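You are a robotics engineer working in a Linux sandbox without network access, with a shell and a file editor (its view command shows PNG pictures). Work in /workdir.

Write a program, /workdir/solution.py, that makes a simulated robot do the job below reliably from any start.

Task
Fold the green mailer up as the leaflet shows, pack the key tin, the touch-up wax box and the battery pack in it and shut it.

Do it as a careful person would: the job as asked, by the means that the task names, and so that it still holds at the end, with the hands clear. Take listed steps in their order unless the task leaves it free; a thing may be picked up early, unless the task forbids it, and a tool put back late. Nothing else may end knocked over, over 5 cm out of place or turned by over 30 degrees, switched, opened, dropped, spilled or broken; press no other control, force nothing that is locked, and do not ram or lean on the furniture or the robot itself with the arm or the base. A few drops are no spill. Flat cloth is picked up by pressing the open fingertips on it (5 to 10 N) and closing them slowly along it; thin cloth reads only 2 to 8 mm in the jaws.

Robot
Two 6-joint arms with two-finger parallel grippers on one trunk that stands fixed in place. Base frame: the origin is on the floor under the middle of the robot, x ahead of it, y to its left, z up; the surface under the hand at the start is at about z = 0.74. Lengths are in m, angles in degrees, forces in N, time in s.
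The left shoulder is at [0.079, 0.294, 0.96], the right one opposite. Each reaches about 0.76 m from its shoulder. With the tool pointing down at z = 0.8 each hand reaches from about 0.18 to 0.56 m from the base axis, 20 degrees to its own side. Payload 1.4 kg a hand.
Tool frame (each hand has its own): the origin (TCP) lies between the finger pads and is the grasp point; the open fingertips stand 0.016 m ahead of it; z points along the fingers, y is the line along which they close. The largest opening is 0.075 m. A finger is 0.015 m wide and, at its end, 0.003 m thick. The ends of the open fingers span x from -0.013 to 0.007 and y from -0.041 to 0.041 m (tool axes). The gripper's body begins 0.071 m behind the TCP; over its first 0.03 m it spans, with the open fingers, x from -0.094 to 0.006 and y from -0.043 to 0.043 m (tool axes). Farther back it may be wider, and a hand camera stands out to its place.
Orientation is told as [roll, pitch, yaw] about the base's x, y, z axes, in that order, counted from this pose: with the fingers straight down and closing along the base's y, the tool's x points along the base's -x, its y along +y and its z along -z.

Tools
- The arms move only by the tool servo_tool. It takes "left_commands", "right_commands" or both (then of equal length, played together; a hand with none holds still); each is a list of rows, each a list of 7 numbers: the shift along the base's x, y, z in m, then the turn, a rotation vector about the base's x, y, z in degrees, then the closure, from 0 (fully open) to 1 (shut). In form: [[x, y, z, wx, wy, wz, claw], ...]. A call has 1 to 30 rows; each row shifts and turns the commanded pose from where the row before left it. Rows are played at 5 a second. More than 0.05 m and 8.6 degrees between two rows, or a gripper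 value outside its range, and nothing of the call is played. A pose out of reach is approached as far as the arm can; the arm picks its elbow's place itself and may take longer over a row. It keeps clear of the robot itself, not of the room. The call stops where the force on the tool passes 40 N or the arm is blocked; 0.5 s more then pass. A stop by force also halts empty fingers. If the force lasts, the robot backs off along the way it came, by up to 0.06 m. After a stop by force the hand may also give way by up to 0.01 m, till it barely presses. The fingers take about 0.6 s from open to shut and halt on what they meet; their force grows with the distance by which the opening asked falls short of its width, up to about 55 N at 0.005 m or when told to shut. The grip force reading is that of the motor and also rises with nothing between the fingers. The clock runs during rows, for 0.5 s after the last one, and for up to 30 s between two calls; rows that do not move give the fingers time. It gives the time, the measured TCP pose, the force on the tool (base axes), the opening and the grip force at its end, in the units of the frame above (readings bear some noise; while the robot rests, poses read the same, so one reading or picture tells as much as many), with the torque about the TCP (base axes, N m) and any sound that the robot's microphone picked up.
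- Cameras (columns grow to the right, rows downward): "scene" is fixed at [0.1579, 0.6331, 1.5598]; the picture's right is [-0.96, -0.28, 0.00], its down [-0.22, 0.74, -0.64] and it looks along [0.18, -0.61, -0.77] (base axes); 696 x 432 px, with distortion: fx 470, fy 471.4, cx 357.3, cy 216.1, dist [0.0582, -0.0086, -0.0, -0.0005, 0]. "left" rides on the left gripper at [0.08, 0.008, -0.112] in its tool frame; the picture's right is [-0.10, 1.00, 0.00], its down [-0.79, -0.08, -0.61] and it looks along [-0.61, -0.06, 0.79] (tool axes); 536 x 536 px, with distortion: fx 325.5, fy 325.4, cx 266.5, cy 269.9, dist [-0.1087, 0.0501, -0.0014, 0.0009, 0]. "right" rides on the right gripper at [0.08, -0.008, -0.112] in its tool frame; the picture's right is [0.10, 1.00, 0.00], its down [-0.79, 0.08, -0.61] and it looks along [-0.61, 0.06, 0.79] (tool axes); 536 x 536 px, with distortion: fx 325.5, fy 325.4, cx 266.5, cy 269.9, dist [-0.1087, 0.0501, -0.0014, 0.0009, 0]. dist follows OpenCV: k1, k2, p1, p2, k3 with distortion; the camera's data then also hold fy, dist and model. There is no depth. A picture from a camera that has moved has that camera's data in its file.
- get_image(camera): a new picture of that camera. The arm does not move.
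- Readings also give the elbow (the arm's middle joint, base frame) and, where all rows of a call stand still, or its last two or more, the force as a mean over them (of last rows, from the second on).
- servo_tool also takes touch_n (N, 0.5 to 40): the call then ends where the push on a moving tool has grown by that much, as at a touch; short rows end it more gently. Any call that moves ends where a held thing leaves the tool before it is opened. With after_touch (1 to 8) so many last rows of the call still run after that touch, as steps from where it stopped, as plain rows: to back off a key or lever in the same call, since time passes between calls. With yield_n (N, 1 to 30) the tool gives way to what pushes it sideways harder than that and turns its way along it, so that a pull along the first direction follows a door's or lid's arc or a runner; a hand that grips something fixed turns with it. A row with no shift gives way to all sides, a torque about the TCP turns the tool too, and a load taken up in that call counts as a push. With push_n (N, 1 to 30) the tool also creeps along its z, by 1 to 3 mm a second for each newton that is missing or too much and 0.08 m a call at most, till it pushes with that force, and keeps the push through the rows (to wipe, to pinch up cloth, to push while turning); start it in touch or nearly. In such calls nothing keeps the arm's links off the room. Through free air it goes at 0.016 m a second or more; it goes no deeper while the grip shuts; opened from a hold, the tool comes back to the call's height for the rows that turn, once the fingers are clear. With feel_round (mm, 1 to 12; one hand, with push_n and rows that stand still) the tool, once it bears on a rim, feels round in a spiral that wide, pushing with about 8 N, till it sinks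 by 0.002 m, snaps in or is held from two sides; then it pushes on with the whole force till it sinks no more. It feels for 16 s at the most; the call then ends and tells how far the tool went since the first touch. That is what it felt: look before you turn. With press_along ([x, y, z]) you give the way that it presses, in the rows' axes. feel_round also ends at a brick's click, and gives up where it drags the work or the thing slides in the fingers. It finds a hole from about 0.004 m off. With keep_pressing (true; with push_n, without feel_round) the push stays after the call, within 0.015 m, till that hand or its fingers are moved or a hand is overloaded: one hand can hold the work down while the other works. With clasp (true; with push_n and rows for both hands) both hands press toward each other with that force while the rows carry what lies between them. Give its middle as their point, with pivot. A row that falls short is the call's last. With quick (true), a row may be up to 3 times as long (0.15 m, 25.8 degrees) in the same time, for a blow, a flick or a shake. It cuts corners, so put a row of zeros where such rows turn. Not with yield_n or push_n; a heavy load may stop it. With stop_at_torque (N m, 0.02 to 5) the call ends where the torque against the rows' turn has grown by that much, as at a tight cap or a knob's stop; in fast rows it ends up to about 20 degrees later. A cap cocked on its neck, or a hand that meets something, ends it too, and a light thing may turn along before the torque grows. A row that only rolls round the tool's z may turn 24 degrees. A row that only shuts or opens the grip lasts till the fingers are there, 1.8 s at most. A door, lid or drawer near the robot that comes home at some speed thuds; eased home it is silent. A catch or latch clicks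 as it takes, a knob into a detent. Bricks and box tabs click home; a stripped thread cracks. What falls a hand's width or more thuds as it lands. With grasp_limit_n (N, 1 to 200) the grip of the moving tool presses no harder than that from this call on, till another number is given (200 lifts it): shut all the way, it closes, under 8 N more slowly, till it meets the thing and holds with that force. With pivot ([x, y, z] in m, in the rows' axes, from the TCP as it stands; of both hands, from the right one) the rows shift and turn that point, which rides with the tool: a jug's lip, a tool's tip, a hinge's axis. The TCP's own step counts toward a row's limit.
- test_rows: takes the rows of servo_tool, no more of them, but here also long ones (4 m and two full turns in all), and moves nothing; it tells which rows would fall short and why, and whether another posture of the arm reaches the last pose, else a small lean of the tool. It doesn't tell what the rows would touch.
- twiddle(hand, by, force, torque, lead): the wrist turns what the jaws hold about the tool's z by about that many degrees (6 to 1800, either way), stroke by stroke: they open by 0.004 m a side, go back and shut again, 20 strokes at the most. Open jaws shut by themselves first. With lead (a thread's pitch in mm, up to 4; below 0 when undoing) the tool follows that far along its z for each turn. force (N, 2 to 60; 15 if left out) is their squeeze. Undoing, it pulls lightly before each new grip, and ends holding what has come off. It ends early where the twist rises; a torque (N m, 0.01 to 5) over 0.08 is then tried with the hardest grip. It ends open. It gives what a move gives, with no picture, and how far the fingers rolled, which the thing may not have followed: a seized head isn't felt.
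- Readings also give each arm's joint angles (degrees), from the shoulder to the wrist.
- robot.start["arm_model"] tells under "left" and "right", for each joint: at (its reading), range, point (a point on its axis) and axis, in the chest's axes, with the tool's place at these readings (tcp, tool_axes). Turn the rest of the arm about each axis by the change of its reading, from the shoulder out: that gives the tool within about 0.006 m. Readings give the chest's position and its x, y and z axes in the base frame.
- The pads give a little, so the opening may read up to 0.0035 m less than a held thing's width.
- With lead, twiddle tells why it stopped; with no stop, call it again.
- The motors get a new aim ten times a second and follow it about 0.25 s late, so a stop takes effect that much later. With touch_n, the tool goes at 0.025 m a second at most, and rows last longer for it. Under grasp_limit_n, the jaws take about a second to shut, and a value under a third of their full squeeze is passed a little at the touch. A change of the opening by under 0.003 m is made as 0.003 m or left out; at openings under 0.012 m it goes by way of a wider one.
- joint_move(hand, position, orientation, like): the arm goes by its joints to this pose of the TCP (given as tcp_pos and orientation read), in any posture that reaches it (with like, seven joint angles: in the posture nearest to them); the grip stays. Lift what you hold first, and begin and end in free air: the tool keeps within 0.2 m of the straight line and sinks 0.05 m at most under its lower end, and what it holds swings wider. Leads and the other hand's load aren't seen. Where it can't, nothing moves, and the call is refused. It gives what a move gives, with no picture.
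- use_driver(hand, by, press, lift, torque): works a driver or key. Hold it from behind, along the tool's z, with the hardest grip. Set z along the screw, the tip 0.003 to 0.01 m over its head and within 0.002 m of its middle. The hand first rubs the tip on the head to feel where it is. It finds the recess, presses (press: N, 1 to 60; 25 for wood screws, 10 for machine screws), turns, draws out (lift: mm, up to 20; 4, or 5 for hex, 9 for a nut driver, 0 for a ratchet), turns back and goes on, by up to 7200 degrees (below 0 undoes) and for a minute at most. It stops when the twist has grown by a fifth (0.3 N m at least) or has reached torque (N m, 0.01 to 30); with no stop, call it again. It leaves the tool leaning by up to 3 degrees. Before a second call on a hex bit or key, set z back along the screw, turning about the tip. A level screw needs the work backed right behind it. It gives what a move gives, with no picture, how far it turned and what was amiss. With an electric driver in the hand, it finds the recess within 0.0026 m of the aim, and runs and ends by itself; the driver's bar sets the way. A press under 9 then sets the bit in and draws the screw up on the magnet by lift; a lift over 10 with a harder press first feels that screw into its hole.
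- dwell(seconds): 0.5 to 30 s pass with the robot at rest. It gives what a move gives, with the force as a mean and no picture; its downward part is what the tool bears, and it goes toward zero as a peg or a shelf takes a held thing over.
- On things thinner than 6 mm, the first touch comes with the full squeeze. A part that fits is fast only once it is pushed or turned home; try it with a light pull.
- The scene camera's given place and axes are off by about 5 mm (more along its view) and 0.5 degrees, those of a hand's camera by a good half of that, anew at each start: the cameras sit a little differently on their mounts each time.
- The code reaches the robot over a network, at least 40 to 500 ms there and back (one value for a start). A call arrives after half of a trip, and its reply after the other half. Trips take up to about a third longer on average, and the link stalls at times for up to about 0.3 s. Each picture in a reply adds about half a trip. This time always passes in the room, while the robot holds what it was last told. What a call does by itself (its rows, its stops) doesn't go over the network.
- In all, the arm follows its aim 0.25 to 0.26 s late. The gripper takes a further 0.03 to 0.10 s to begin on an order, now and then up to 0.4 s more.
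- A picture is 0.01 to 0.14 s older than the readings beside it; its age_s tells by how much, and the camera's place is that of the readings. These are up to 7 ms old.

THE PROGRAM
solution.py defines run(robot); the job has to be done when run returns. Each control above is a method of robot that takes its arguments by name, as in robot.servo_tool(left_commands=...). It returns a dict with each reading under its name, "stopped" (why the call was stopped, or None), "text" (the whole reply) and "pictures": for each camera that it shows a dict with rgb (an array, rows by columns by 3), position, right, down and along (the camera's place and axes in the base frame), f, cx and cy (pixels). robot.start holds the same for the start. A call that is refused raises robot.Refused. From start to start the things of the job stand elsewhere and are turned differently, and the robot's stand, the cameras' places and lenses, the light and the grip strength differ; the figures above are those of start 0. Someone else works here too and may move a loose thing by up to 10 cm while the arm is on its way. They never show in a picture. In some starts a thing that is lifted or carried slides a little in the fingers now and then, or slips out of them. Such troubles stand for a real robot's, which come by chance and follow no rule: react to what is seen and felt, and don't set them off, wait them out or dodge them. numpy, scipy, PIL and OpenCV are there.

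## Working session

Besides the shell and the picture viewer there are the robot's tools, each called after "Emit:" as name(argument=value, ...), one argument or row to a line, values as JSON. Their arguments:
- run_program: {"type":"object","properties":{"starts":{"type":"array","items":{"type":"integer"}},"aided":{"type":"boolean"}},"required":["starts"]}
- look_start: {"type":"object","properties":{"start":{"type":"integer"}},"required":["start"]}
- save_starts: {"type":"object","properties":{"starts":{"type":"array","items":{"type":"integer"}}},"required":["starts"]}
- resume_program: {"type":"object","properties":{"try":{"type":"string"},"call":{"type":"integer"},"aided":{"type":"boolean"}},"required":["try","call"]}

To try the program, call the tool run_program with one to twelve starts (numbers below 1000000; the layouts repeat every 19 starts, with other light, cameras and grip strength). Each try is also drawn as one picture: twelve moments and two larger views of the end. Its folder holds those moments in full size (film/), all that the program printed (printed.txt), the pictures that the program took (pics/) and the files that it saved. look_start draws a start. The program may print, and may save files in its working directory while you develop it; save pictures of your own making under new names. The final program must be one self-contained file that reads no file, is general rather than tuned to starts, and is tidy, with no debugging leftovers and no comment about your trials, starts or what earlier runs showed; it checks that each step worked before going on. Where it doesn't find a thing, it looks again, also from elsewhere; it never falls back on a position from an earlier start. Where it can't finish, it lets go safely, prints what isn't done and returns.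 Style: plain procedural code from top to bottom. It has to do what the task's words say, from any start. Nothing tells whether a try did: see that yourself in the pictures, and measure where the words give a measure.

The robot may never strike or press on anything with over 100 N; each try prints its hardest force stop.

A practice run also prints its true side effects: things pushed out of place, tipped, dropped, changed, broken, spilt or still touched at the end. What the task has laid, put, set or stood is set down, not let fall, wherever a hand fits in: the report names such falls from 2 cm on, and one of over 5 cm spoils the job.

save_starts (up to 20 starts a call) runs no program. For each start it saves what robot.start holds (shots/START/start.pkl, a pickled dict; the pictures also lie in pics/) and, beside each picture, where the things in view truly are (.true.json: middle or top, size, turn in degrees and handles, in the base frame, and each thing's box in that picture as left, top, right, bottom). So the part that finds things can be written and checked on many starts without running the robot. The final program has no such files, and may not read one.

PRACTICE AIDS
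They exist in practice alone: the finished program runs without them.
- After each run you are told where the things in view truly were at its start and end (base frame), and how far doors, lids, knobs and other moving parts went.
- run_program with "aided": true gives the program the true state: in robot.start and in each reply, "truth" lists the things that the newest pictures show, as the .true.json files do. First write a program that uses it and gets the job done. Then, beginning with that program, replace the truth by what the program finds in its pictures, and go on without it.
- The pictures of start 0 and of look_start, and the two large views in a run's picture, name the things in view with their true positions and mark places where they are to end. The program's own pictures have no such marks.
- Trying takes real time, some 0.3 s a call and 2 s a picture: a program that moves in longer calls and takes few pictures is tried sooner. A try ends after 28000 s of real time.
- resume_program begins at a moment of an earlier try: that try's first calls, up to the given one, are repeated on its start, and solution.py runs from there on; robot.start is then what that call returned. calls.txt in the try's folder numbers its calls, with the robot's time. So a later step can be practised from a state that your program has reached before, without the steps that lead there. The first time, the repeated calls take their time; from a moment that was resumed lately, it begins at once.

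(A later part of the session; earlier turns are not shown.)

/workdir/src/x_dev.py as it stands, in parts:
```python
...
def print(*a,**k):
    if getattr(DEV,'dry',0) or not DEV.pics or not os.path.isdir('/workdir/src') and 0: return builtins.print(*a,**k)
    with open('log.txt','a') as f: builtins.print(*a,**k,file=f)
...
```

```bash
cd /workdir/src; cat c_vision.py x_dev.py; sed -n 1,110p e_find.py
```

```text
# ---------------------------------------------------------------- seeing the mailer

def read_pose(reply, h):
    R = Rotation.from_euler("xyz", reply[h + "_orientation"], degrees=True).as_matrix() @ DOWN
    return np.array(reply[h + "_tcp_pos"]) * 1000, R


def make_shot(reply, name):
    """A picture with its camera's data, its green parts and the arms' readings."""
    data = reply["pictures"][name]
    rgb = cv2.GaussianBlur(data["rgb"].astype(np.float32), (0, 0), 0.8)
    excess = rgb[..., 1] - rgb[..., 0]
    green = np.clip((excess / (rgb[..., 1] + rgb[..., 0] + 8) - 0.02) / 0.09, 0, 1) * (rgb[..., 1] > 0.97 * rgb[..., 2])
    shot = SimpleNamespace(
        name=name, rgb=rgb, excess=excess, green=green.astype(np.float32), lens=data,
        place=np.array(data["position"]) * 1000, axes=np.array([data["right"], data["down"], data["along"]]).T,
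        q={h: arm_angles(h, *read_pose(S.reply, h))[0] for h in HANDS},
        gap={h: S.reply[h + "_finger_gap"] * 1000 for h in HANDS})
    if name in HANDS:
        keep = sag_kept(name, shot.q[name])
        i = SAG[name]
        S.x[i] *= keep
        S.cov[i, :] *= keep
        S.cov[:, i] *= keep
        S.cov[i, i] += (1 - keep ** 2) * SAG_SPREAD ** 2 + 0.08 ** 2
        S.seen_at[name] = shot.q[name]
    shot.clear = clear_view(shot)
    return shot


def take(name):
    return make_shot(S.robot.get_image(camera=name), name)


def sag_kept(h, q):
    return np.exp(-np.linalg.norm((q - S.seen_at[h]) * [1, 1, 1, 1, 1, 0.5]) / 70)


def joint_error(h, q, x=None):
    x = S.x if x is None else x
    return x[OFFSET[h]] + x[SAG[h]] * sag_kept(h, q)


def twists(points, axes):
    return np.hstack([np.cross(points, axes), axes]) * RAD


def camera_of(shot, x):
    """The camera's true place and axes, and how each unknown moves it (as a twist)."""
    place, axes, moves = shot.place, shot.axes, np.zeros((len(x), 6))
    if shot.name in HANDS:
        h, q = shot.name, shot.q[shot.name]
        p0, R0 = arm_pose(h, q)
        p1, R1, points, joint_axes = arm_chain(h, q + joint_error(h, q, x))
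        place, axes = p1 + R1 @ R0.T @ (place - p0), R1 @ R0.T @ axes
        moves[OFFSET[h]] = twists(points, joint_axes)
        moves[SAG[h]] = moves[OFFSET[h]] * sag_kept(h, q)
    i = MOUNT[shot.name]
    place = place + axes @ x[i[3:]]
    moves[i[:3]], moves[i[3:], :3] = twists(place, axes.T), axes.T
    return place, axes @ turn(x[i[:3]]), moves


def project(shot, camera, points):
    local = (points - camera[0]) @ camera[1]
    u, v = (local[..., k] / np.maximum(local[..., 2], 1) for k in (0, 1))
    k1, k2, p1, p2, k3 = shot.lens["dist"]
    r2 = np.minimum(u * u + v * v, 2.0)
    scale = 1 + r2 * (k1 + r2 * (k2 + r2 * k3))
    return np.stack([shot.lens["f"] * (u * scale + 2 * p1 * u * v + p2 * (r2 + 2 * u * u)) + shot.lens["cx"],
                     shot.lens["fy"] * (v * scale + 2 * p2 * u * v + p1 * (r2 + 2 * v * v)) + shot.lens["cy"]], -1)


def sample(image, pixels):
    pixels = np.clip(pixels, -9, 9999).astype(np.float32)
    flat = pixels.reshape(len(pixels), -1, 2)
    return cv2.remap(image, flat[..., 0], flat[..., 1], cv2.INTER_LINEAR).reshape(pixels.shape[:-1] + image.shape[2:])


def clear_view(shot):
    """1 where neither arm covers the picture."""
    camera = camera_of(shot, S.x)
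    mask = np.ones(shot.green.shape, np.uint8)
    for h in HANDS:
        parts = arm_parts(h, shot.q[h] + joint_error(h, shot.q[h]), shot.gap[h])
        for part in parts[:4] if h == shot.name else parts:
            part = part[(part - camera[0]) @ camera[1][:, 2] > 25]
            if len(part) > 2:
                cv2.fillConvexPoly(mask, cv2.convexHull(np.clip(project(shot, camera, part), -3e3, 3e3).astype(np.int32)), 0)
    return cv2.erode(mask, np.ones((11, 11), np.uint8), borderValue=0).astype(np.float32)


def visible_edges(shot, x, panels):
    """The outline marks of these panels at which the camera should see the green end: pixel, outward direction,
    panel, and how each unknown shifts them along that direction."""
    camera = camera_of(shot, x)
    frames = list(panel_frames(x).values())
    origins, axes = np.array([f[0] for f in frames]), np.array([f[1] for f in frames])
    folded = np.r_[True, x[HINGES[1:]] > 40]
    use = np.flatnonzero(panels[MARK_PANEL] & folded[MARK_HINGE])
    panel, R, cut = MARK_PANEL[use], axes[MARK_PANEL[use]], MARK_HINGE[use] == 0
    points = origins[panel] + np.einsum("nij,nj->ni", R[:, :, :2], MARK_AT[use])
    out = np.einsum("nij,nj->ni", R[:, :, :2], MARK_OUT[use])
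    rays = camera[0] - points
    distance = np.linalg.norm(rays, axis=1)
    facing = (rays * R[:, :, 2]).sum(1) / distance
    points = points + HALF_CARD * np.sign(facing)[:, None] * R[:, :, 2]
    pixels = project(shot, camera, points)
    good = (np.abs(facing) > 0.15) & (-rays @ camera[1][:, 2] > 40) & (cut | (facing < 0))
    if good.any():
        good &= sample(shot.clear, pixels) > 0.9
    tan_edge = cut & ((rays * out).sum(1) * CARD * shot.lens["f"] / distance ** 2 > 1.3)
    beyond = points + out * (2.5 / np.maximum(np.abs(facing), 0.4))[:, None]
    for i, outline in enumerate(OUTLINES):
        b = (camera[0] - origins[i]) @ axes[i]
        for behind, a in enumerate(((points - origins[i]) @ axes[i], (beyond - origins[i]) @ axes[i])):
            share = a[:, 2] / (a[:, 2] - b[2] + 1e-9)
            hit = (share < 1) & (panel != i) & inside((a + (b - a) * share[:, None])[:, :2], outline, -1.5)
            good &= ~(hit & ~tan_edge) if behind else ~(hit & (share > 0))
    points, pixels, out, panel, normal = points[good], pixels[good], out[good], panel[good], R[good, :, 2]
    slopes = np.stack([project(shot, camera, points + 0.1 * e) - pixels for e in np.eye(3)], -1) * 10
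    across = np.einsum("nij,nj->ni", slopes, np.cross(normal, out))[:, ::-1] * [1, -1]
    across *= (np.sign(np.einsum("ni,nij,nj->n", across, slopes, out)) / (np.linalg.norm(across, axis=1) + 1e-9))[:, None]
    g = np.einsum("ni,nij->nj", across, slopes)
    lines = np.hstack([g, np.cross(points, g)])
    J = -lines @ camera[2].T
    J[:, :2] = g[:, :2]
    J[:, 2] = lines @ twists(mailer_frame(x)[0], UP)
    for i, (_, point, axis, _) in enumerate(PANELS.values()):
        hinge = twists(origins[i] + axes[i] @ vec(*point, 0), axes[i] @ vec(*axis, 0))
        J[:, HINGES[i]] = lines @ hinge * CARRIES[i, panel]
    return pixels, across, panel, J


def edge_profile(shot, pixels, across, reach):
    """How much the picture looks like green ending, at each whole pixel from -reach to reach across the edges."""
    path = pixels[:, None] + across[:, None] * np.arange(-reach - 3, reach + 4)[:, None]
    green, excess, clear = sample(shot.green, path), sample(shot.excess, path), sample(shot.clear, path)
    drop = np.minimum(green[:, :-6], green[:, 1:-5]) - np.minimum(green[:, 4:-2], green[:, 5:-1])
    return np.maximum(drop, 0) * clear[:, 3:-3], excess[:, 2:-4] - excess[:, 4:-2]


def read_edges(shots, x, panels, reach):
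    """The profiles of the edges in all the pictures, with their panels and how each unknown shifts them."""
    parts = []
    for shot in shots:
        pixels, across, panel, J = visible_edges(shot, x, panels)
        if len(J):
            parts.append((*edge_profile(shot, pixels, across, reach), panel, J))
    empty = np.zeros((0, 2 * reach + 1))
    return [np.concatenate(part) for part in zip((empty, empty, np.zeros(0, int), np.zeros((0, len(x)))), *parts)]


def search_edges(shots, panels, reach=70):
    """The best start for a fit among all estimates that the present uncertainty allows."""
    profile, _, _, J = read_edges(shots, S.x, panels, reach)
    if len(J) < 8:
        return S.x
    values, vectors = np.linalg.eigh(S.cov)
    root = vectors * np.sqrt(np.maximum(values, 0))
    _, sizes, ways = np.linalg.svd(J @ root, full_matrices=False)
    root = root @ ways[:max(1, (sizes > 0.15 * np.sqrt(len(J))).sum())].T
    shifts = J @ root
    width = np.median(np.linalg.norm(shifts, axis=1))
    tries, rng = np.zeros((1, root.shape[1])), np.random.default_rng(0)
    for spread in (1.2, 0.6, 0.35, 0.2, 0.12, 0.07, 0.04):
        blur = max(1.0, 0.35 * spread * width)
        score = np.minimum(ndimage.gaussian_filter1d(profile, blur, axis=1) * max(1, 0.6 * blur), 1)
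        score[:, [0, -1]] = 0
        tries = np.vstack([tries, tries[rng.integers(len(tries), size=1500)] + rng.normal(0, spread, (1500, root.shape[1]))])
        at = np.clip(np.rint(tries @ shifts.T).astype(int) + reach, 0, 2 * reach)
        total = score[np.arange(len(J)), at].sum(1) - 0.8 * (tries ** 2).sum(1)
        tries = tries[np.argsort(-total)[:25]]
    return S.x + root @ tries[0]


def surprise(x):
    """How many edge marks it takes to believe hinge angles that are far from the expected ones."""
    return np.minimum((x - S.x)[HINGES] ** 2 / 80, 12).sum()


def fit_edges(shots, panels, x):
    """Fits the estimate to the edges of these panels, beginning at x. Gives it with its covariance, how many marks
    of each panel were found and were to be seen, and its merit."""
    prior, fit = np.linalg.inv(S.cov + 1e-9 * np.eye(len(x))), None
    for reach in (9, 6, 4, 3):
        profile, slope, panel, J = read_edges(shots, x, panels, reach)
        if len(J) < 8:
            return SimpleNamespace(x=S.x.copy(), cov=S.cov, found=np.zeros(len(NAMES)), shown=np.zeros(len(NAMES)), merit=0)
        rows, steps = np.arange(len(J)), np.arange(-reach, reach + 1)
        k = np.clip((slope * (profile > 0.45) * np.exp(-0.7 * (steps / reach) ** 2)).argmax(1), 1, 2 * reach - 1)
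        before, peak, after = slope[rows, k - 1], slope[rows, k], slope[rows, k + 1]
        found = (profile[rows, k] > 0.45) & (peak >= np.maximum(before, after)) & (peak > 2)
        miss = steps[k] + (after - before) / (2 * np.maximum(2 * peak - before - after, 1e-3)) * found
        step = np.zeros(len(x))
        for _ in range(4):
            weight = found / (1 + ((miss - J @ step) / (0.35 * reach)) ** 2) / 1.6 ** 2
            information = prior + J.T @ (J * weight[:, None])
            step = np.linalg.solve(information, J.T @ (weight * miss) - prior @ (x - S.x))
        x = x + step
        x[HINGES] = np.minimum(x[HINGES], 122)
    found &= np.abs(miss - J @ step) < 2
    return SimpleNamespace(x=x, cov=np.linalg.inv(information), found=np.bincount(panel, found, len(NAMES)),
                           shown=np.bincount(panel, None, len(NAMES)),
                           merit=(found - 0.25).sum() - 0.6 * (x - S.x) @ prior @ (x - S.x) - surprise(x))


def scan_hinge(shots, x, name, panels):
    """Sets a hinge in x to the angle at which the pictures show most of the edges that it carries."""
    i, carried = ANGLE[name], panels & CARRIES[NAMES.index(name)]
    spread, scores = np.sqrt(S.cov[i, i]), []
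    values = np.arange(max(S.x[i] - 3 * spread, -35), min(S.x[i] + 3 * spread, 125), 2.0)
    for x[i] in values:
        edges = read_edges(shots, x, carried, 2)[0].max(1)
        scores.append((edges - 0.35).sum() - 1.2 * ((x[i] - S.x[i]) / spread) ** 2 - surprise(x))
    x[i] = values[np.argmax(scores)] if scores else S.x[i]


def fit_all(shots):
    """Fits of the whole mailer: one made at once, and one hinge by hinge from the parts that are known best."""
    whole = np.ones(len(NAMES), bool)
    unsure, starts = unsure_hinges(3), [search_edges(shots, whole)]
    if len(unsure):
        sure = ~CARRIES[unsure].any(0)
        starts.append(fit_edges(shots, sure, search_edges(shots, sure)).x)
        for i in unsure:
            rivals = unsure_hinges(max(3, np.sqrt(S.cov[HINGES[i], HINGES[i]]) / 4))
            scan_hinge(shots, starts[1], NAMES[i], ~CARRIES[rivals[rivals > i]].any(0))
    return [fit_edges(shots, whole, x) for x in starts]


def track(shots, enough):
    """Brings the estimate up to date with pictures, also where the mailer has moved more than it should have.
    Tells whether a great enough share of the edges was found; the estimate stays as it was otherwise."""
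    cov, fits = S.cov, []
    for shift, yaw, doubt in ((0, 0, 0), (10, 3, 5), (35, 8, 14)):
        S.cov = cov.copy()
        may_have_moved(shift, yaw)
        fits += [(fit.merit * (1 - doubt / 60) - doubt, fit) for fit in fit_all(shots)]
        best = max(fits, key=lambda entry: entry[0])[1]
        if best.found.sum() > (0.6 if shift else 0.72) * (best.shown.sum() + 9):
            break
    S.found, S.shown = best.found, best.shown
    seen = (S.found.sum() + 10) / (S.shown.sum() + 20) > enough
    S.x, S.cov = (best.x, best.cov) if seen else (S.x, cov)
    return seen


def look(name):
    return track([take(name)], 0.33)


def confirm(h):
    """Looks with a hand that is about to touch the mailer."""
    before = S.x[PLACE].copy()
    if not look(h) or np.linalg.norm(S.x[:2] - before[:2]) > 35:
        raise Trouble("the mailer is not where it was")


def correct(J, miss, spread):
    gain = S.cov @ J.T @ np.linalg.inv(J @ S.cov @ J.T + np.eye(len(miss)) * spread ** 2)
    S.x, S.cov = S.x + gain @ miss, S.cov - gain @ J @ S.cov


# ---------------------------------------------------------------- development only
import pickle, os
np.set_printoptions(precision=2,suppress=True,linewidth=190)
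TN={'front wall':'front','back wall':'back','lid':'lid','tuck flap':'flap'}
for a in HANDS:
    for k,v in {'front ear':'front ear','back ear':'back ear','outer wall':'outer','wall top':'top','inner wall':'inner','lid wing':'wing'}.items(): TN[a+' '+k]=a+' '+v
def short(n): return n if ' ' not in n else n[0].upper()+''.join(w[0] for w in n.split()[1:]) if 'ear' in n else n[0].upper()+n.split()[1][:3]
def overlay(shot,scale=1):
    im=(255*(np.clip(shot.rgb,0,255)/255)**.75*(.6+.4*shot.clear[...,None])).astype(np.uint8)
    im=cv2.resize(im,None,fx=scale,fy=scale)
    px,ac,pan,J=visible_edges(shot,S.x,np.ones(len(NAMES),bool))
    if len(px):
        ok=edge_profile(shot,px,ac,1)[0].max(1)>.45
        for p,o in zip(px,ok): cv2.circle(im,tuple(np.rint((p+.5)*scale-.5).astype(int)),1,(255,255,0) if o else (255,0,0),-1)
    return im if shot.name=='scene' else im[::-1,::-1][int(100*scale):]
def save(n): pickle.dump({k:v for k,v in S.__dict__.items() if k not in('robot','views')},open(n+'.pkl','wb'))
def load(robot,f):
    S.__dict__.update(pickle.load(open('/workdir/runs/'+f+'.pkl','rb'))); S.robot=robot; S.reply=robot.start
    for h in HANDS:
        if not getattr(DEV,'dry',0) and np.linalg.norm(read_pose(S.reply,h)[0]-S.aim[h][0])>6: S.aim[h]=read_pose(S.reply,h)
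    if len(S.x)==61: S.x=np.insert(S.x,3,0); S.cov=np.insert(np.insert(S.cov,3,0,0),3,0,1)
    S.clicks=0; S.pressed_home=False; S.__dict__.setdefault('carried',None)
    if 'gap' not in S.__dict__: S.gap={h:75*(1-S.grip[h]) for h in HANDS}
DEV=SimpleNamespace(log=[],n=0,truth={},quiet=False,pics=True,cheat=False,last={})
_make,_track,_play=make_shot,track,play
def make_shot(reply,name):
    DEV.truth={t['name']:t for t in reply.get('truth',[])}; DEV.reply=reply
    shot=_make(reply,name); shot.truth=DEV.truth; return shot
def track(shots,enough):
    unsure=[n for n in NAMES[1:] if S.cov[ANGLE[n],ANGLE[n]]>15**2]
    x0=S.x.copy(); c0=S.cov.copy(); h=shots[0].name
    tip=lambda: tip_place(h) if h in HANDS else S.x[:3].copy()
    a=tip(); q=_track(shots,enough); DEV.n+=1; truth={}
    for shot in shots: truth.update(shot.truth)
    T={TN[n[13:]]:t['now'] for n,t in truth.items() if n[13:] in TN and 'now' in t}; m=truth.get('green mailer')
    txt=' '.join(f"{short(n)}={angle(n):.0f}"+(f"/{T[n]:.0f}" if n in T and abs(T[n]-angle(n))>1.5 else '') for n in NAMES[1:] if n in T and (abs(T[n]-x0[ANGLE[n]])>3.5 or abs(angle(n)-x0[ANGLE[n]])>3.5 or n in(unsure or{})) or n not in T and n in (unsure or {}))
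    if not DEV.quiet: print(f" #{DEV.n} {''.join(s.name[0] for s in shots)} t{S.reply['time']:.0f} {S.found.sum():.0f}/{S.shown.sum():.0f}{'' if q else ' FAIL'} d{np.round(tip()-a).astype(int)} box{np.round(S.x[:3]).astype(int)}"+(f" T[{m['centre'][0]*1000:.0f} {m['centre'][1]*1000:.0f} {m['yaw']+90:.0f}]"+(f" tilt{m['tilt']}" if m['tilt'] else '') if m else ''),txt)
    if DEV.cheat:
        for n,v in T.items(): expect(n,v,1.5)
    if DEV.pics:
        cv2.imwrite(f'o{DEV.n:03d}.jpg',np.hstack([cv2.resize(im,(im.shape[1]*432//im.shape[0],432)) for im in map(overlay,shots)])[...,::-1])
        pickle.dump((x0,c0,dict(S.seen_at),{k:v for k,v in S.reply.items() if k!='pictures'},[(s.name,s.lens,s.q,s.gap) for s in shots],unsure,truth),open(f'o{DEV.n:03d}.pkl','wb'))
    return q
def play(paths,**o):
    ok=_play(paths,**o); r=S.reply
    if ok and DEV.pics: DEV.log.append((dict(S.aim),{k:v for k,v in r.items() if k not in('pictures','truth','text')})); pickle.dump(DEV.log,open('log.pkl','wb'))
    extra={k:v for k,v in r.items() if k not in S.robot.start and k not in('truth',) and 'allow a turn' not in k and 'mean force' not in k and 'so far' not in k and 'stopped in' not in k}
    if not ok or extra: print(' !!',r['time'],str(r['stopped'])[:70],str(extra)[:160])
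    return ok
def say(h,tip=TIP,tag=''):
    p,R=S.aim[h]; q=arm_angles(h,p,R)[0]; p,R=arm_pose(h,q+joint_error(h,q)); o,A=mailer_frame()
    print(f"  {tag} {h[0]} t{S.reply['time']:.0f} aim{np.round(A.T@(p+R@tip-o),1)} at{np.round(tip_place(h,tip),1)} F{np.round(A.T@S.reply[h+'_contact_force'],0)} gap{S.reply[h+'_finger_gap']*1000:.1f}")
def peek(*cams,tag=''):
    T={}
    for c in cams:
        r=S.robot.get_image(camera=c); T.update({t['name']:t for t in r.get('truth',[])}); k=str(r.get('heard')).count('click'); S.clicks+=k
        if k: print(' !! peek click')
    m=T.get('green mailer',{})
    if DEV.cheat and tag=='set':
        for n,t in T.items():
            if n[13:] in TN and 'now' in t: expect(TN[n[13:]],t['now'],1.5)
    now={short(TN[n[13:]]):t['now'] for n,t in sorted(T.items()) if n[13:] in TN and 'now' in t}
    if m: now.update(x=m['centre'][0]*1000,y=m['centre'][1]*1000,yaw=m['yaw']+90,tilt=m['tilt'])
    new={k:v for k,v in now.items() if abs(v-DEV.last.get(k,0))>1.5}; DEV.last.update(new)
    print('  TRUE',tag,' '.join(f"{k}={v:.0f}" for k,v in new.items()))
_save=save
def save(n): _save(n); print('SAVED',n,S.calls)
class Counted:
    def __init__(s,r): s.r=r; s.start=r.start; s.Refused=r.Refused
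    def __getattr__(s,k):
        def f(**a): S.calls+=1; return getattr(s.r,k)(**a)
        return f
_begin,_load=begin,load
def begin(robot): _begin(robot); S.robot=Counted(robot); S.calls=0
def load(robot,f,calls=None):
    _load(robot,f); S.robot=Counted(robot)
    if calls: S.calls=calls

import builtins
def print(*a,**k):
    if getattr(DEV,'dry',0) or not DEV.pics or not os.path.isdir('/workdir/src') and 0: return builtins.print(*a,**k)
    with open('log.txt','a') as f: builtins.print(*a,**k,file=f)
def stage(aim):
    print('== DONE',aim,'t',S.reply['time'],'call',S.calls); _save('c%d'%S.calls) if DEV.pics else 0
def note(thing,fits):
    t=DEV.truth.get(thing.name); p=max(fits,key=lambda f:f[1])
    if p[1]>.45 and p[3] is thing: print('   ',thing.name[:3],np.round(p[0]).astype(int),' '.join(f'{f[1]:.2f}' for f in fits),*([np.round([t['centre'][0]*1000,t['centre'][1]*1000,t['yaw']]).astype(int)] if t else []))


# ---------------------------------------------------------------- finding the mailer, the hands and the things

def placed(points, places):
    """The points of a body that lies on the table, for each of these places (x, y and yaw)."""
    c, s = np.cos(places[:, 2:] * RAD), np.sin(places[:, 2:] * RAD)
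    x, y, z = np.moveaxis(points, -1, 0)
    return np.stack([places[:, :1] + c * x - s * y, places[:, 1:2] + s * x + c * y, TABLE + z + 0 * c], -1)


def shown_at(shots, images, points):
    """Sums over the pictures of the values at the points, and of how well the points are in view."""
    total = cover = 0
    for shot, image in zip(shots, images):
        camera = camera_of(shot, S.x)
        rays, pixels = points - camera[0], project(shot, camera, points)
        clear = sample(shot.clear, pixels) * (rays @ camera[1][:, 2] > 0.6 * np.linalg.norm(rays, axis=-1))
        total, cover = total + sample(image, pixels) * clear, cover + clear
    return total, cover


def best_place(score, middle, spread, count):
    """Searches ever more narrowly for the place with the highest score."""
    rng = np.random.default_rng(0)
    tries = middle + rng.uniform(-1, 1, (count, 3)) * spread
    for step in (12, 7, 4, 2, 1, 0):
        scores = score(tries)
        best = tries[np.argsort(-scores)[:12]]
        tries = np.vstack([best, best[rng.integers(12, size=250)] + rng.normal(0, step, (250, 3))])
    return best[0], scores.max()


def match_mailer(shots, middle, spread):
    """The place at which the panels whose angles are known cover the most green, and how well they do."""
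    points = in_mailer_frame(card_points(S.x, 27, ~CARRIES[unsure_hinges(20)].any(0)))

    def score(places):
        total, cover = shown_at(shots, [2 * shot.green - 1 for shot in shots], placed(points, places))
        return (total / np.maximum(cover, 1)).mean(1)

    return best_place(score, middle, spread, 8000)


def side_view(h, x, y, yaw, pitch):
    return leaned(h, (vec(x, y * SIDE[h], 965), sided(h, rz(yaw) @ ry(-pitch) @ DOWN)))


def wide_views():
    """Ever new pictures of the table: the scene with the arms out of the way, then from the hands."""
    travel({h: far_pose(h) for h in HANDS}, OPENING)
    S.views = [take("scene")]
    yield S.views[-1:]
    for view in ((430, 260, -25, 10), (270, 320, -10, 0), (520, 200, 10, 10), (310, 120, -15, 3), (560, 220, -25, 10)):
        travel({h: side_view(h, *view) for h in HANDS})
        S.views += [take(h) for h in HANDS]
        yield S.views[-2:]


def find_mailer(middle, spread):
    for _ in wide_views():
        S.x[PLACE], share = match_mailer(S.views, middle, spread)
        may_have_moved(12, 4)
        if share > 0.6 and track(S.views[:1] + S.views[1:][-2:], 0.45):
            return
    raise Trouble("finding the mailer")


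def look_from_above(twice=False):
    """Looks with both hands; twice, from two places, shows a wall that the first look sees edge-on."""
    shots = []
    for back in (85, 0) if twice else (0,):
        travel({h: rest_pose(h, back) for h in HANDS}, OPENING)
        shots += [take(h) for h in HANDS]
    return track(shots, 0.45)


def survey(*unsure):
    """Looks at the mailer with both hands, and searches for it if it isn't where it should be.
    The hinges that are named may stand at any angle."""
    expect("base", 0, 0)
    may_have_moved(3, 1)
    may_have_bent(2, *NAMES[1:])
    may_have_bent(40, *unsure)
    if look_from_above(bool(unsure)):
        return
    for doubt in (0, 12):
        may_have_bent(doubt, *NAMES[1:])
        find_mailer(S.x[PLACE].copy(), vec(150, 150, 50))
        may_have_bent(40, *unsure)
        if look_from_above(True):
            return
    raise Trouble("making out the mailer's shape")


def find_fingertips(shot):
    """Corrects the camera's place on its mount from where the open fingertips show against the green card."""
    h = shot.name
    p, R = arm_pose(h, shot.q[h] + joint_error(h, shot.q[h]))
    camera, rows, misses = camera_of(shot, S.x), [], []
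    for s in (1, -1):
        tip = p + R @ [6, s * (shot.gap[h] / 2 + 2), 16]
        pixel = project(shot, camera, tip)
        along = unit(pixel - project(shot, camera, tip - R @ [0, 5 * s * 0.3, 5]))
        a, b = np.meshgrid(np.arange(-26, 18, 0.25), np.arange(-22, 22, 0.25), indexing="ij")
        window = pixel + a[..., None] * along + b[..., None] * vec(along[1], -along[0])
        excess = sample(shot.excess, window)
        card = np.median(excess[-20:])
        labels = ndimage.label(excess < (card + np.percentile(excess[:40], 10)) / 2)[0]
        finger = labels == np.argmax(np.bincount(labels[0], minlength=2)[1:]) + 1
```

```bash
cd /workdir; ls runs | tail -40; cat dev/tk.py; python3 dev/tk.py 079_start217 079_start221 079_start218 079_start223; grep -n -A40 'DONE folding the wings' runs/079_start217/log.txt | cut -c1-170
```

```text
074_start164
074_start165
074_start167
074_start168
074_start169
075_start200
075_start201
075_start202
075_start203
075_start204
075_start205
075_start206
075_start207
075_start208
075_start209
075_start210
075_start211
076_start153
076_start156
076_start163
076_start203
076_start210
076_start211
077_start163
078_start212
078_start213
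078_start214
078_start215
078_start216
078_start217
078_start218
078_start219
078_start220
078_start221
078_start222
078_start223
079_start217
079_start218
079_start221
079_start223
import sys,re,glob
for d in sorted(sum((glob.glob('/workdir/runs/'+a+'*') for a in sys.argv[1:]),[])):
    try: txt=open(d+'/log.txt').read()
    except Exception: continue
    st={}; out=''; on=False; x0=None
    for l in txt.splitlines():
        m=re.search(r' T\[(\S+) (\S+) (\S+)\]',l)
        if m: st['x']=int(m[1])
        if l.startswith('  TRUE'):
            st.update({k:int(v) for k,v in re.findall(r'(\w+)=(-?\d+)',l)})
            if on and new: out+=f" {st.get('lid',0)}/{st.get('flap',0)}"+(f"({st['x']-x0:+d})" if abs(st['x']-x0)>5 else ''); new=False
        m=re.match(r'\s+([lr]) t\d+ aim\[\s*(\S+)\s+(\S+)\s+(\S+)\s*\]',l)
        if m:
            if not on and float(m[4])>125 and 0<float(m[2])<70 and abs(float(m[3]))<30: on=True; out+=m[1]; x0=st.get('x',0)
            new=True
        if on and l.startswith(' #'):
            m=re.search(r'flap=(\S+)',l); out+=' [%s]'%(m[1] if m else '')
            if 'lrlr' in l: on=False; out+='\n             '
        if on and re.match('[a-z]',l): out+=' !'+l[20:45]
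    if out: print(d[-12:].replace('_start',' '),out.rstrip())
079 217 l 7/54 13/61 17/74 23/86 31/94(+12) 38/94(+23) 48/80(+23) 57/70(+23) [116/70] 63/70(+40) 70/70(+40) 78/67(+40) 82/54(+40) 85/52(+40) 85/40(+42) [41]
079 218 r 6/58 12/68 16/82 20/95 18/114 18/114 30/114 39/114 [116] 49/114 59/114 68/114 79/99 86/93 91/88 [81/88]
079 221 r 6/61 11/72 15/85 13/104 13/115 15/115 26/115 35/115 [115] 45/115 60/109(+6) 70/106(+6) 81/98(+6) 87/92(+6) 91/88(+6) [90]
079 223 r 6/59 11/70 13/85 13/103 13/115 13/115 25/115 35/115 [116] 50/115 63/112 71/110 82/96 88/92 91/88 [88]
276:== DONE folding the wings t 740.3 call 504
277- #73 l t748 39/50 d[ 2  1 -1] box[400  21  -2] T[413 23 -1] Ltop=95/79 Linn=92/100
278-   l t755 aim[-59.4  42.   43.4] at[-55.5  42.9  44.3] F[ 5. -2.  2.] gap2.8
279- #74 lr t760 298/363 d[-5 -4  1] box[384  11   0] T[396 13 1] Ltop=95/79 Linn=91/100 Rfe=83/90 Rtop=96/78 Rinn=90/102
280-== DONE squaring the box up t 759.5 call 514
281- #75 l t764 88/111 d[ 3 -1 -1] box[383  12   0] T[396 13 1] Ltop=95/79 Rfe=83/90 Rbe=84/90 Rtop=97/78 Rinn=90/102
282-   l t768 aim[ 48.  -17.  160.1] at[ 49.8 -15.8 162. ] F[ 7. -2.  0.] gap74.8
283-  TRUE  Lwin=103 lid=7 Rinn=102 Rwin=99 x=396 y=13 yaw=1
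284-   l t769 aim[ 38.1 -13.  152.3] at[ 40.7 -14.1 157.6] F[ 5. -2.  4.] gap74.9
285-  TRUE  lid=13 flap=61
286-   l t770 aim[ 32.7  -7.3 143.2] at[ 32.7 -12.1 152.1] F[ 3. -3.  4.] gap70.7
287-  TRUE  lid=17 flap=74
288-   l t771 aim[ 30.7  -1.9 135.7] at[ 25.   -8.3 147.6] F[ 6. -4.  5.] gap63.1
289-  TRUE  lid=23 flap=86 y=21
290-   l t772 aim[ 30.7   3.8 127.2] at[ 20.8  -3.3 139.8] F[ 3. -3.  4.] gap55.4
291-  TRUE  lid=31 flap=94 x=408 y=28 yaw=-1
292-   l t774 aim[ 29.3   6.4 122.4] at[ 19.3   0.7 132.8] F[ 3. -2.  5.] gap49.7
293-  TRUE  lid=38 x=419 y=32
294-   l t776 aim[  9.5   4.  120.1] at[  3.6   0.3 126.1] F[ 4. -2.  2.] gap49.4
295-  TRUE  lid=48 flap=80
296-   l t777 aim[ -6.5   2.7 112.1] at[ -8.4  -0.3 117.3] F[ 4. -2.  1.] gap49.3
297-  TRUE  lid=57 flap=70
298- #76 r t777 111/186 d[-15 -24   0] box[404  30  -2] T[419 32 -2] lid=58 flap=116/70 Ltop=95/79 Rfe=83/90 Rtop=97/78 Rinn=90/102
299-   l t780 aim[-19.3   1.9 100.2] at[-22.4  -1.5 104.4] F[ 3. -2. -1.] gap49.4
300-  TRUE  lid=63 x=436 y=41 yaw=-7
301-   l t782 aim[-27.7   2.   88.1] at[-27.6  -1.   92.2] F[ 1. -1. -2.] gap49.4
302-  TRUE  lid=70
303-   l t783 aim[-31.9   2.7  75.3] at[-31.7  -0.5  77.6] F[-2.  1.  0.] gap49.3
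304-  TRUE  lid=78 flap=67
305-   l t785 aim[-49.2   4.9  72.4] at[-42.7   1.6  77.5] F[-3.  2.  2.] gap56.5
306-  TRUE  lid=82 flap=54
307-   l t786 aim[-55.6   7.3  68.9] at[-44.9   2.5  75.2] F[-3.  0.  2.] gap64.0
308-  TRUE  lid=85 flap=52
309-   l t787 aim[-60.1   9.3  64.3] at[-48.1   1.1  75.2] F[-4.  3. 13.] gap74.5
310-  TRUE  flap=40 x=438
311- #77 lrlr t792 726/935 d[-29 -15   2] box[424  37  -7] T[438 40 -7] lid=50 flap=41 Lfe=85/90 Ltop=95/79 Linn=92/100 Rtop=97/78 Rinn=90/102
312-tucking the flap in: a place is out of the left hand's reach
313- #78 lrlr t798 763/1039 d[-1 -1  2] box[423  38  -7] T[438 40 -7] lid=50 flap=41 Lfe=85/90 Ltop=95/79 Linn=92/100 Rtop=97/78 Rinn=89/102
314-tucking the flap in: a place is out of the left hand's reach
315- #79 lrlr t804 820/1056 d[-1 -1  2] box[424  38  -7] T[438 40 -7] lid=50 flap=41 Lfe=85/90 Ltop=94/79 Linn=92/100 Rtop=97/78 Rinn=89/102
316-tucking the flap in: a place is out of the left hand's reach
```

```bash
cd /workdir; for r in runs/07[3-9]_start*; do if [ -f $r/log.txt ] && grep -q 'DONE folding the wings' $r/log.txt; then python3 dev/tk.py $(basename $r); fi; done 2>&1 | cut -c1-220
```

```text
073 116 r 7/61 11/72 13/88 13/103 13/115 18/115 28/115 38/115 [113/115] 47/115 56/115 65/115 75/101 84/95 90/90 [92/90]
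073 118 r 7/60 12/71 15/86 13/103 13/115 15/115 27/115 36/115 [116] 46/115 60/104 68/104 82/97 88/92 91/88 [90/88]
073 121 r 6/66 11/76 13/91 13/108 13/115 16/115 28/115 38/115 [114] 47/115 56/113 69/109 80/98 82/98 82/96 [85/96]
073 124 r 8/62 13/70 17/81 19/98 19/115 20/115 32/115 42/115 [115] 50/111(+9) 61/109(+9) 69/109(+9) 80/98(+9) 87/93(+9) 91/88(+9) [90/88]
073 132 r 5/68 8/78 10/94 10/108 10/115 15/115 27/115 37/115 [115] 48/115 57/113 66/113 77/100 86/94 91/88 [91/88]
073 133 l 6/63 11/72 14/85 17/100 17/115 15/115 26/115 36/115 [115] 52/112(+7) 61/112(+7) 70/109(+7) 82/97 87/92 91/88 [86/88]
073 136 r 6/60 12/69 17/82 17/100 15/115 15/115 27/115 38/115 [115] 49/115 59/115 68/113 81/97 87/92 91/88 [86/88]
073 138 r 8/58 14/66 19/76 23/93 25/109(+6) 27/115(+6) 37/115(+6) 46/113(+6) [112] 53/110(+6) 61/110(+6) 70/110(+6) 80/98(+6) 86/93(+6) 91/88(+6) [92/88]
073 142 l 8/62 13/73 15/88 12/110 14/115 14/115 28/115 38/115 [117/115] 48/115 58/115 66/113 81/98 87/92 91/88 [86/88]
073 147 l 7/60 12/69 17/82 20/96 23/109(+6) 23/115 35/115 45/115 [113/115] 54/113 62/113 70/111 80/98 86/93 91/88 [90/88]
073 149 r 5/62 10/74 14/88 12/106 12/115 16/115 28/115 38/115 [115] 50/115 60/115 69/112 82/96(+6) 88/92(+6) 91/88(+6) [92/88]
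074 153 r 8/58 13/67 16/83 16/100 16/115 19/115 30/115 40/115 [116] 50/113 60/111 69/110 81/98 87/93 91/88 [91/88]
074 156 r 7/62 12/74 12/89 9/110 11/115 16/115 26/115 37/115 [116] 53/110(+7) 62/107(+7) 70/105(+7) 81/97(+7) 88/92(+7) 91/88(+7) [91]
074 158 l 6/64 10/75 12/92 12/108 12/115 16/115(-7) 27/115(-7) 38/115(-7) [116] 49/115 59/111 68/108 81/97 87/92 91/88 [86/88]
074 159 r 7/60 13/69 16/85 16/102 16/115 18/115 29/115 40/115 [115] 49/115 59/115 71/103(+14) 82/97(+14) 87/92(+14) 91/88(+14) [86/88]
074 160 l 7/62 12/71 16/86 16/104 16/115 16/115 28/115 38/115 [116] 50/115 59/115 68/112 82/96(+6) 87/92(+6) 91/88(+6) [86/88]
074 161 r 7/59 13/67 18/79 22/93 32/98(+14) 36/105(+16) 45/91(+16) 55/80(+16) [81] ! the flap is not bent far [57]
             l 35/63 35/69 36/83 36/97 39/111 39/115 42/115 53/103 61/100 61/100 61/105(+8) 76/67 85/57 85/49 [52]
074 163 r 6/62 10/71 15/86 15/100 15/115 15/115 26/115 36/115 [114] 49/112(+7) 59/110(+7) 68/110(+7) 80/98 86/94 91/88 [86]
074 164 r 6/58 12/68 17/80 19/96 21/111 21/115 33/115 43/115 [115] 52/112(+8) 60/112(+8) 68/110(+8) 80/98(+6) 86/93(+6) 91/88(+6) [86/88]
074 165 r 6/57 11/69 14/82 16/97 16/112 16/115 29/115 39/115 [116] 49/115 58/115 67/113 80/98 87/93 91/88 [91/88]
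074 167 l 7/55 13/64 17/78 17/94 17/114 17/115 29/115 38/115 [118/115] 48/115 57/115 66/113 80/98 86/93 91/88 [78/88]
074 168 r 7/58 13/70 17/84 17/102 17/115 18/115 30/115 40/115 [115] 52/112 61/110 70/108 82/96 88/92 91/88 [86/88]
074 169 l 7/60 12/70 15/86 15/104 15/115 15/115(-7) 25/115(-7) 36/115(-7) [115] 52/115 62/113 70/112 81/97 87/92 91/88 [85/88]
076 153 l 6/58 11/68 15/82 15/102 12/115 14/115 25/115 34/115 [117/115] 45/115 59/112 69/109 81/98 87/93 91/88 [92]
076 156 r 5/70 9/82 9/98 9/113 9/115 15/115 26/115 36/115 [116] 47/115 60/103(+7) 65/104(+7) 80/98(+7) 86/94(+7) 91/88(+7) [90]
076 203 r 7/62 12/71 14/88 12/106 12/115 15/115 26/115 36/115 [116] 46/115 61/105(+6) 70/103(+6) 81/97(+6) 87/92(+6) 92/88(+6) [86/88]
076 210 r 7/60 12/71 15/84 15/101 15/115 15/115 26/115 36/115 [115] 47/115 56/115 65/113 78/99 86/93 91/88 [90]
076 211 l 7/64 12/74 15/88 15/102 15/115 15/115 27/115(-6) 37/115(-6) [117/115] 53/110 61/108 70/106 81/97 86/93 91/88 [86]
079 217 l 7/54 13/61 17/74 23/86 31/94(+12) 38/94(+23) 48/80(+23) 57/70(+23) [116/70] 63/70(+40) 70/70(+40) 78/67(+40) 82/54(+40) 85/52(+40) 85/40(+42) [41]
079 218 r 6/58 12/68 16/82 20/95 18/114 18/114 30/114 39/114 [116] 49/114 59/114 68/114 79/99 86/93 91/88 [81/88]
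079 221 r 6/61 11/72 15/85 13/104 13/115 15/115 26/115 35/115 [115] 45/115 60/109(+6) 70/106(+6) 81/98(+6) 87/92(+6) 91/88(+6) [90]
079 223 r 6/59 11/70 13/85 13/103 13/115 13/115 25/115 35/115 [116] 50/115 63/112 71/110 82/96 88/92 91/88 [88]
```

```bash
cd /workdir; cat > dev/tk2.py <<'E'
import sys,re,glob
import numpy as np
for d in sorted(sum((glob.glob('/workdir/runs/'+a+'*') for a in sys.argv[1:]),[])):
    try: txt=open(d+'/log.txt').read()
    except Exception: continue
    st={}; out=''; on=False; n=0; box=None; prev=''
    for l in txt.splitlines():
        m=re.search(r'box\[\s*(\S+)\s+(\S+)\s+(\S+)\] T\[(\S+) (\S+) (\S+)\]',l)
        if m and not on: box=l[l.index(' t'):l.index(' box')]; st0=dict(st)
        if l.startswith('  TRUE'):
            st.update({k:int(v) for k,v in re.findall(r'(\w+)=(-?\d+)',l)})
            if on and new and n<=5: out+=f" {st.get('lid',0)}/{st.get('flap',0)} {at} |"; new=False
        m=re.match(r'\s+([lr]) t\d+ aim\[\s*(\S+)\s+(\S+)\s+(\S+)\s*\] at\[\s*(\S+)\s+(\S+)\s+(\S+)\s*\]',l)
        if m:
            if not on and float(m[4])>125 and 0<float(m[2])<70 and abs(float(m[3]))<30: on=True; out+=m[1]+f" l{st.get('lid')} f{st.get('flap')} b{st.get('back')}"
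            if on: n+=1; at=f"{float(m[5]):.0f},{float(m[7]):.0f}"
            new=True
    if out: print(d[-12:].replace('_start',' '),out.rstrip(),box)
E
python3 dev/tk2.py 073 074 076 079
```

```text
073 116 r l1 f57 b90 7/61 44,162 | 11/72 34,156 | 13/88 26,150 | 13/103 24,144 | 13/115 22,139 |  t858 86/111 d[ 0 -4  1]
073 118 r l1 f57 b90 7/60 44,162 | 12/71 34,157 | 15/86 26,150 | 13/103 24,145 | 13/115 22,141 |  t886 103/118 d[ 1  1 -1]
073 121 r l1 f60 b90 6/66 44,161 | 11/76 35,156 | 13/91 28,149 | 13/108 24,143 | 13/115 19,140 |  t809 104/136 d[ 1  1 -2]
073 124 r l1 f56 b89 8/62 44,161 | 13/70 36,156 | 17/81 28,151 | 19/98 21,145 | 19/115 21,137 |  t779 101/118 d[ 2  1 -1]
073 132 r l1 f66 b90 5/68 49,161 | 8/78 39,156 | 10/94 33,149 | 10/108 30,143 | 10/115 27,141 |  t774 94/113 d[ 2 -1 -2]
073 133 l l1 f59 b90 6/63 47,162 | 11/72 37,157 | 14/85 31,151 | 17/100 26,146 | 17/115 24,139 |  t941 97/130 d[-1 -1 -1]
073 136 r l1 f57 b90 6/60 48,162 | 12/69 38,157 | 17/82 29,151 | 17/100 25,146 | 15/115 23,140 |  t820 100/131 d[ 0  2 -2]
073 138 r l-1 f56 b90 8/58 47,160 | 14/66 38,155 | 19/76 30,150 | 23/93 22,144 | 25/109 21,137 |  t733 95/131 d[ 0  1 -1]
073 142 l l1 f58 b90 8/62 45,160 | 13/73 35,154 | 15/88 28,149 | 12/110 25,142 | 14/115 22,140 |  t763 90/114 d[ 3  0 -1]
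073 147 l l1 f57 b90 7/60 48,161 | 12/69 38,156 | 17/82 30,150 | 20/96 25,146 | 23/109 23,138 |  t784 102/139 d[0 1 0]
073 149 r l1 f60 b89 5/62 49,163 | 10/74 40,157 | 14/88 31,151 | 12/106 28,144 | 12/115 25,140 |  t798 104/125 d[ 3  1 -2]
074 153 r l1 f56 b89 8/58 46,162 | 13/67 35,157 | 16/83 28,150 | 16/100 23,144 | 16/115 22,138 |  t1078 93/132 d[ 1  0 -1]
074 156 r l1 f60 b90 7/62 46,161 | 12/74 34,156 | 12/89 29,150 | 9/110 27,143 | 11/115 22,140 |  t968 87/106 d[ 3  1 -1]
074 158 l l0 f61 b90 6/64 46,161 | 10/75 36,155 | 12/92 29,148 | 12/108 26,142 | 12/115 23,140 |  t873 98/134 d[ 1 -2 -3]
074 159 r l1 f57 b90 7/60 46,161 | 13/69 36,155 | 16/85 29,149 | 16/102 23,143 | 16/115 21,138 |  t783 106/128 d[ 3 -1 -2]
074 160 l l1 f59 b88 7/62 47,162 | 12/71 36,157 | 16/86 29,150 | 16/104 24,144 | 16/115 21,140 |  t873 102/127 d[3 1 0]
074 161 r l1 f56 b89 7/59 47,161 | 13/67 37,157 | 18/79 30,151 | 22/93 23,146 | 32/98 19,136 |  t775 102/125 d[ 3 -1 -2]
074 163 r l1 f58 b89 6/62 48,161 | 10/71 38,157 | 15/86 31,150 | 15/100 27,144 | 15/115 25,138 |  t801 87/123 d[ 2 -1 -1]
074 164 r l1 f58 b89 6/58 49,161 | 12/68 40,156 | 17/80 31,151 | 19/96 27,147 | 21/111 23,139 |  t752 108/132 d[ 1  1 -1]
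074 165 r l1 f57 b89 6/57 49,164 | 11/69 40,158 | 14/82 34,153 | 16/97 28,148 | 16/112 26,142 |  t844 90/110 d[ 2  1 -1]
074 167 l l1 f55 b90 7/55 49,162 | 13/64 38,157 | 17/78 31,152 | 17/94 26,148 | 17/114 23,140 |  t650 94/114 d[ 1 -4 -1]
074 168 r l1 f58 b90 7/58 48,161 | 13/70 38,156 | 17/84 30,151 | 17/102 25,144 | 17/115 22,138 |  t825 99/117 d[ 2  1 -2]
074 169 l l1 f58 b90 7/60 47,161 | 12/70 37,156 | 15/86 30,150 | 15/104 27,144 | 15/115 24,139 |  t824 91/132 d[ 2 -2 -1]
076 153 l l1 f58 b90 6/58 49,161 | 11/68 40,158 | 15/82 31,152 | 15/102 26,144 | 12/115 24,141 |  t826 86/117 d[ 1 -1 -1]
076 156 r l1 f67 b90 5/70 47,161 | 9/82 36,154 | 9/98 29,147 | 9/113 28,140 | 9/115 23,141 |  t873 88/97 d[ 3  1 -1]
076 203 r l1 f59 b89 7/62 46,162 | 12/71 36,157 | 14/88 29,150 | 12/106 26,144 | 12/115 22,140 |  t810 94/123 d[ 2  0 -1]
076 210 r l1 f58 b89 7/60 46,161 | 12/71 37,156 | 15/84 30,151 | 15/101 25,145 | 15/115 23,139 |  t944 97/128 d[ 2  0 -2]
076 211 l l1 f58 b89 7/64 43,161 | 12/74 34,155 | 15/88 26,149 | 15/102 22,144 | 15/115 19,139 |  t869 103/131 d[ 2  0 -2]
079 217 l l1 f54 b90 7/54 50,162 | 13/61 41,158 | 17/74 33,152 | 23/86 25,148 | 31/94 21,140 |  t764 88/111 d[ 3 -1 -1]
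079 218 r l1 f58 b89 6/58 49,161 | 12/68 39,156 | 16/82 33,151 | 20/95 25,146 | 18/114 24,137 |  t783 88/112 d[ 3  1 -2]
079 221 r l1 f58 b90 6/61 48,162 | 11/72 38,158 | 15/85 31,152 | 13/104 26,146 | 13/115 24,141 |  t746 105/134 d[ 1  0 -1]
079 223 r l1 f59 b89 6/59 49,164 | 11/70 40,158 | 13/85 32,153 | 13/103 28,146 | 13/115 25,141 |  t803 99/120 d[ 1  1 -1]
```

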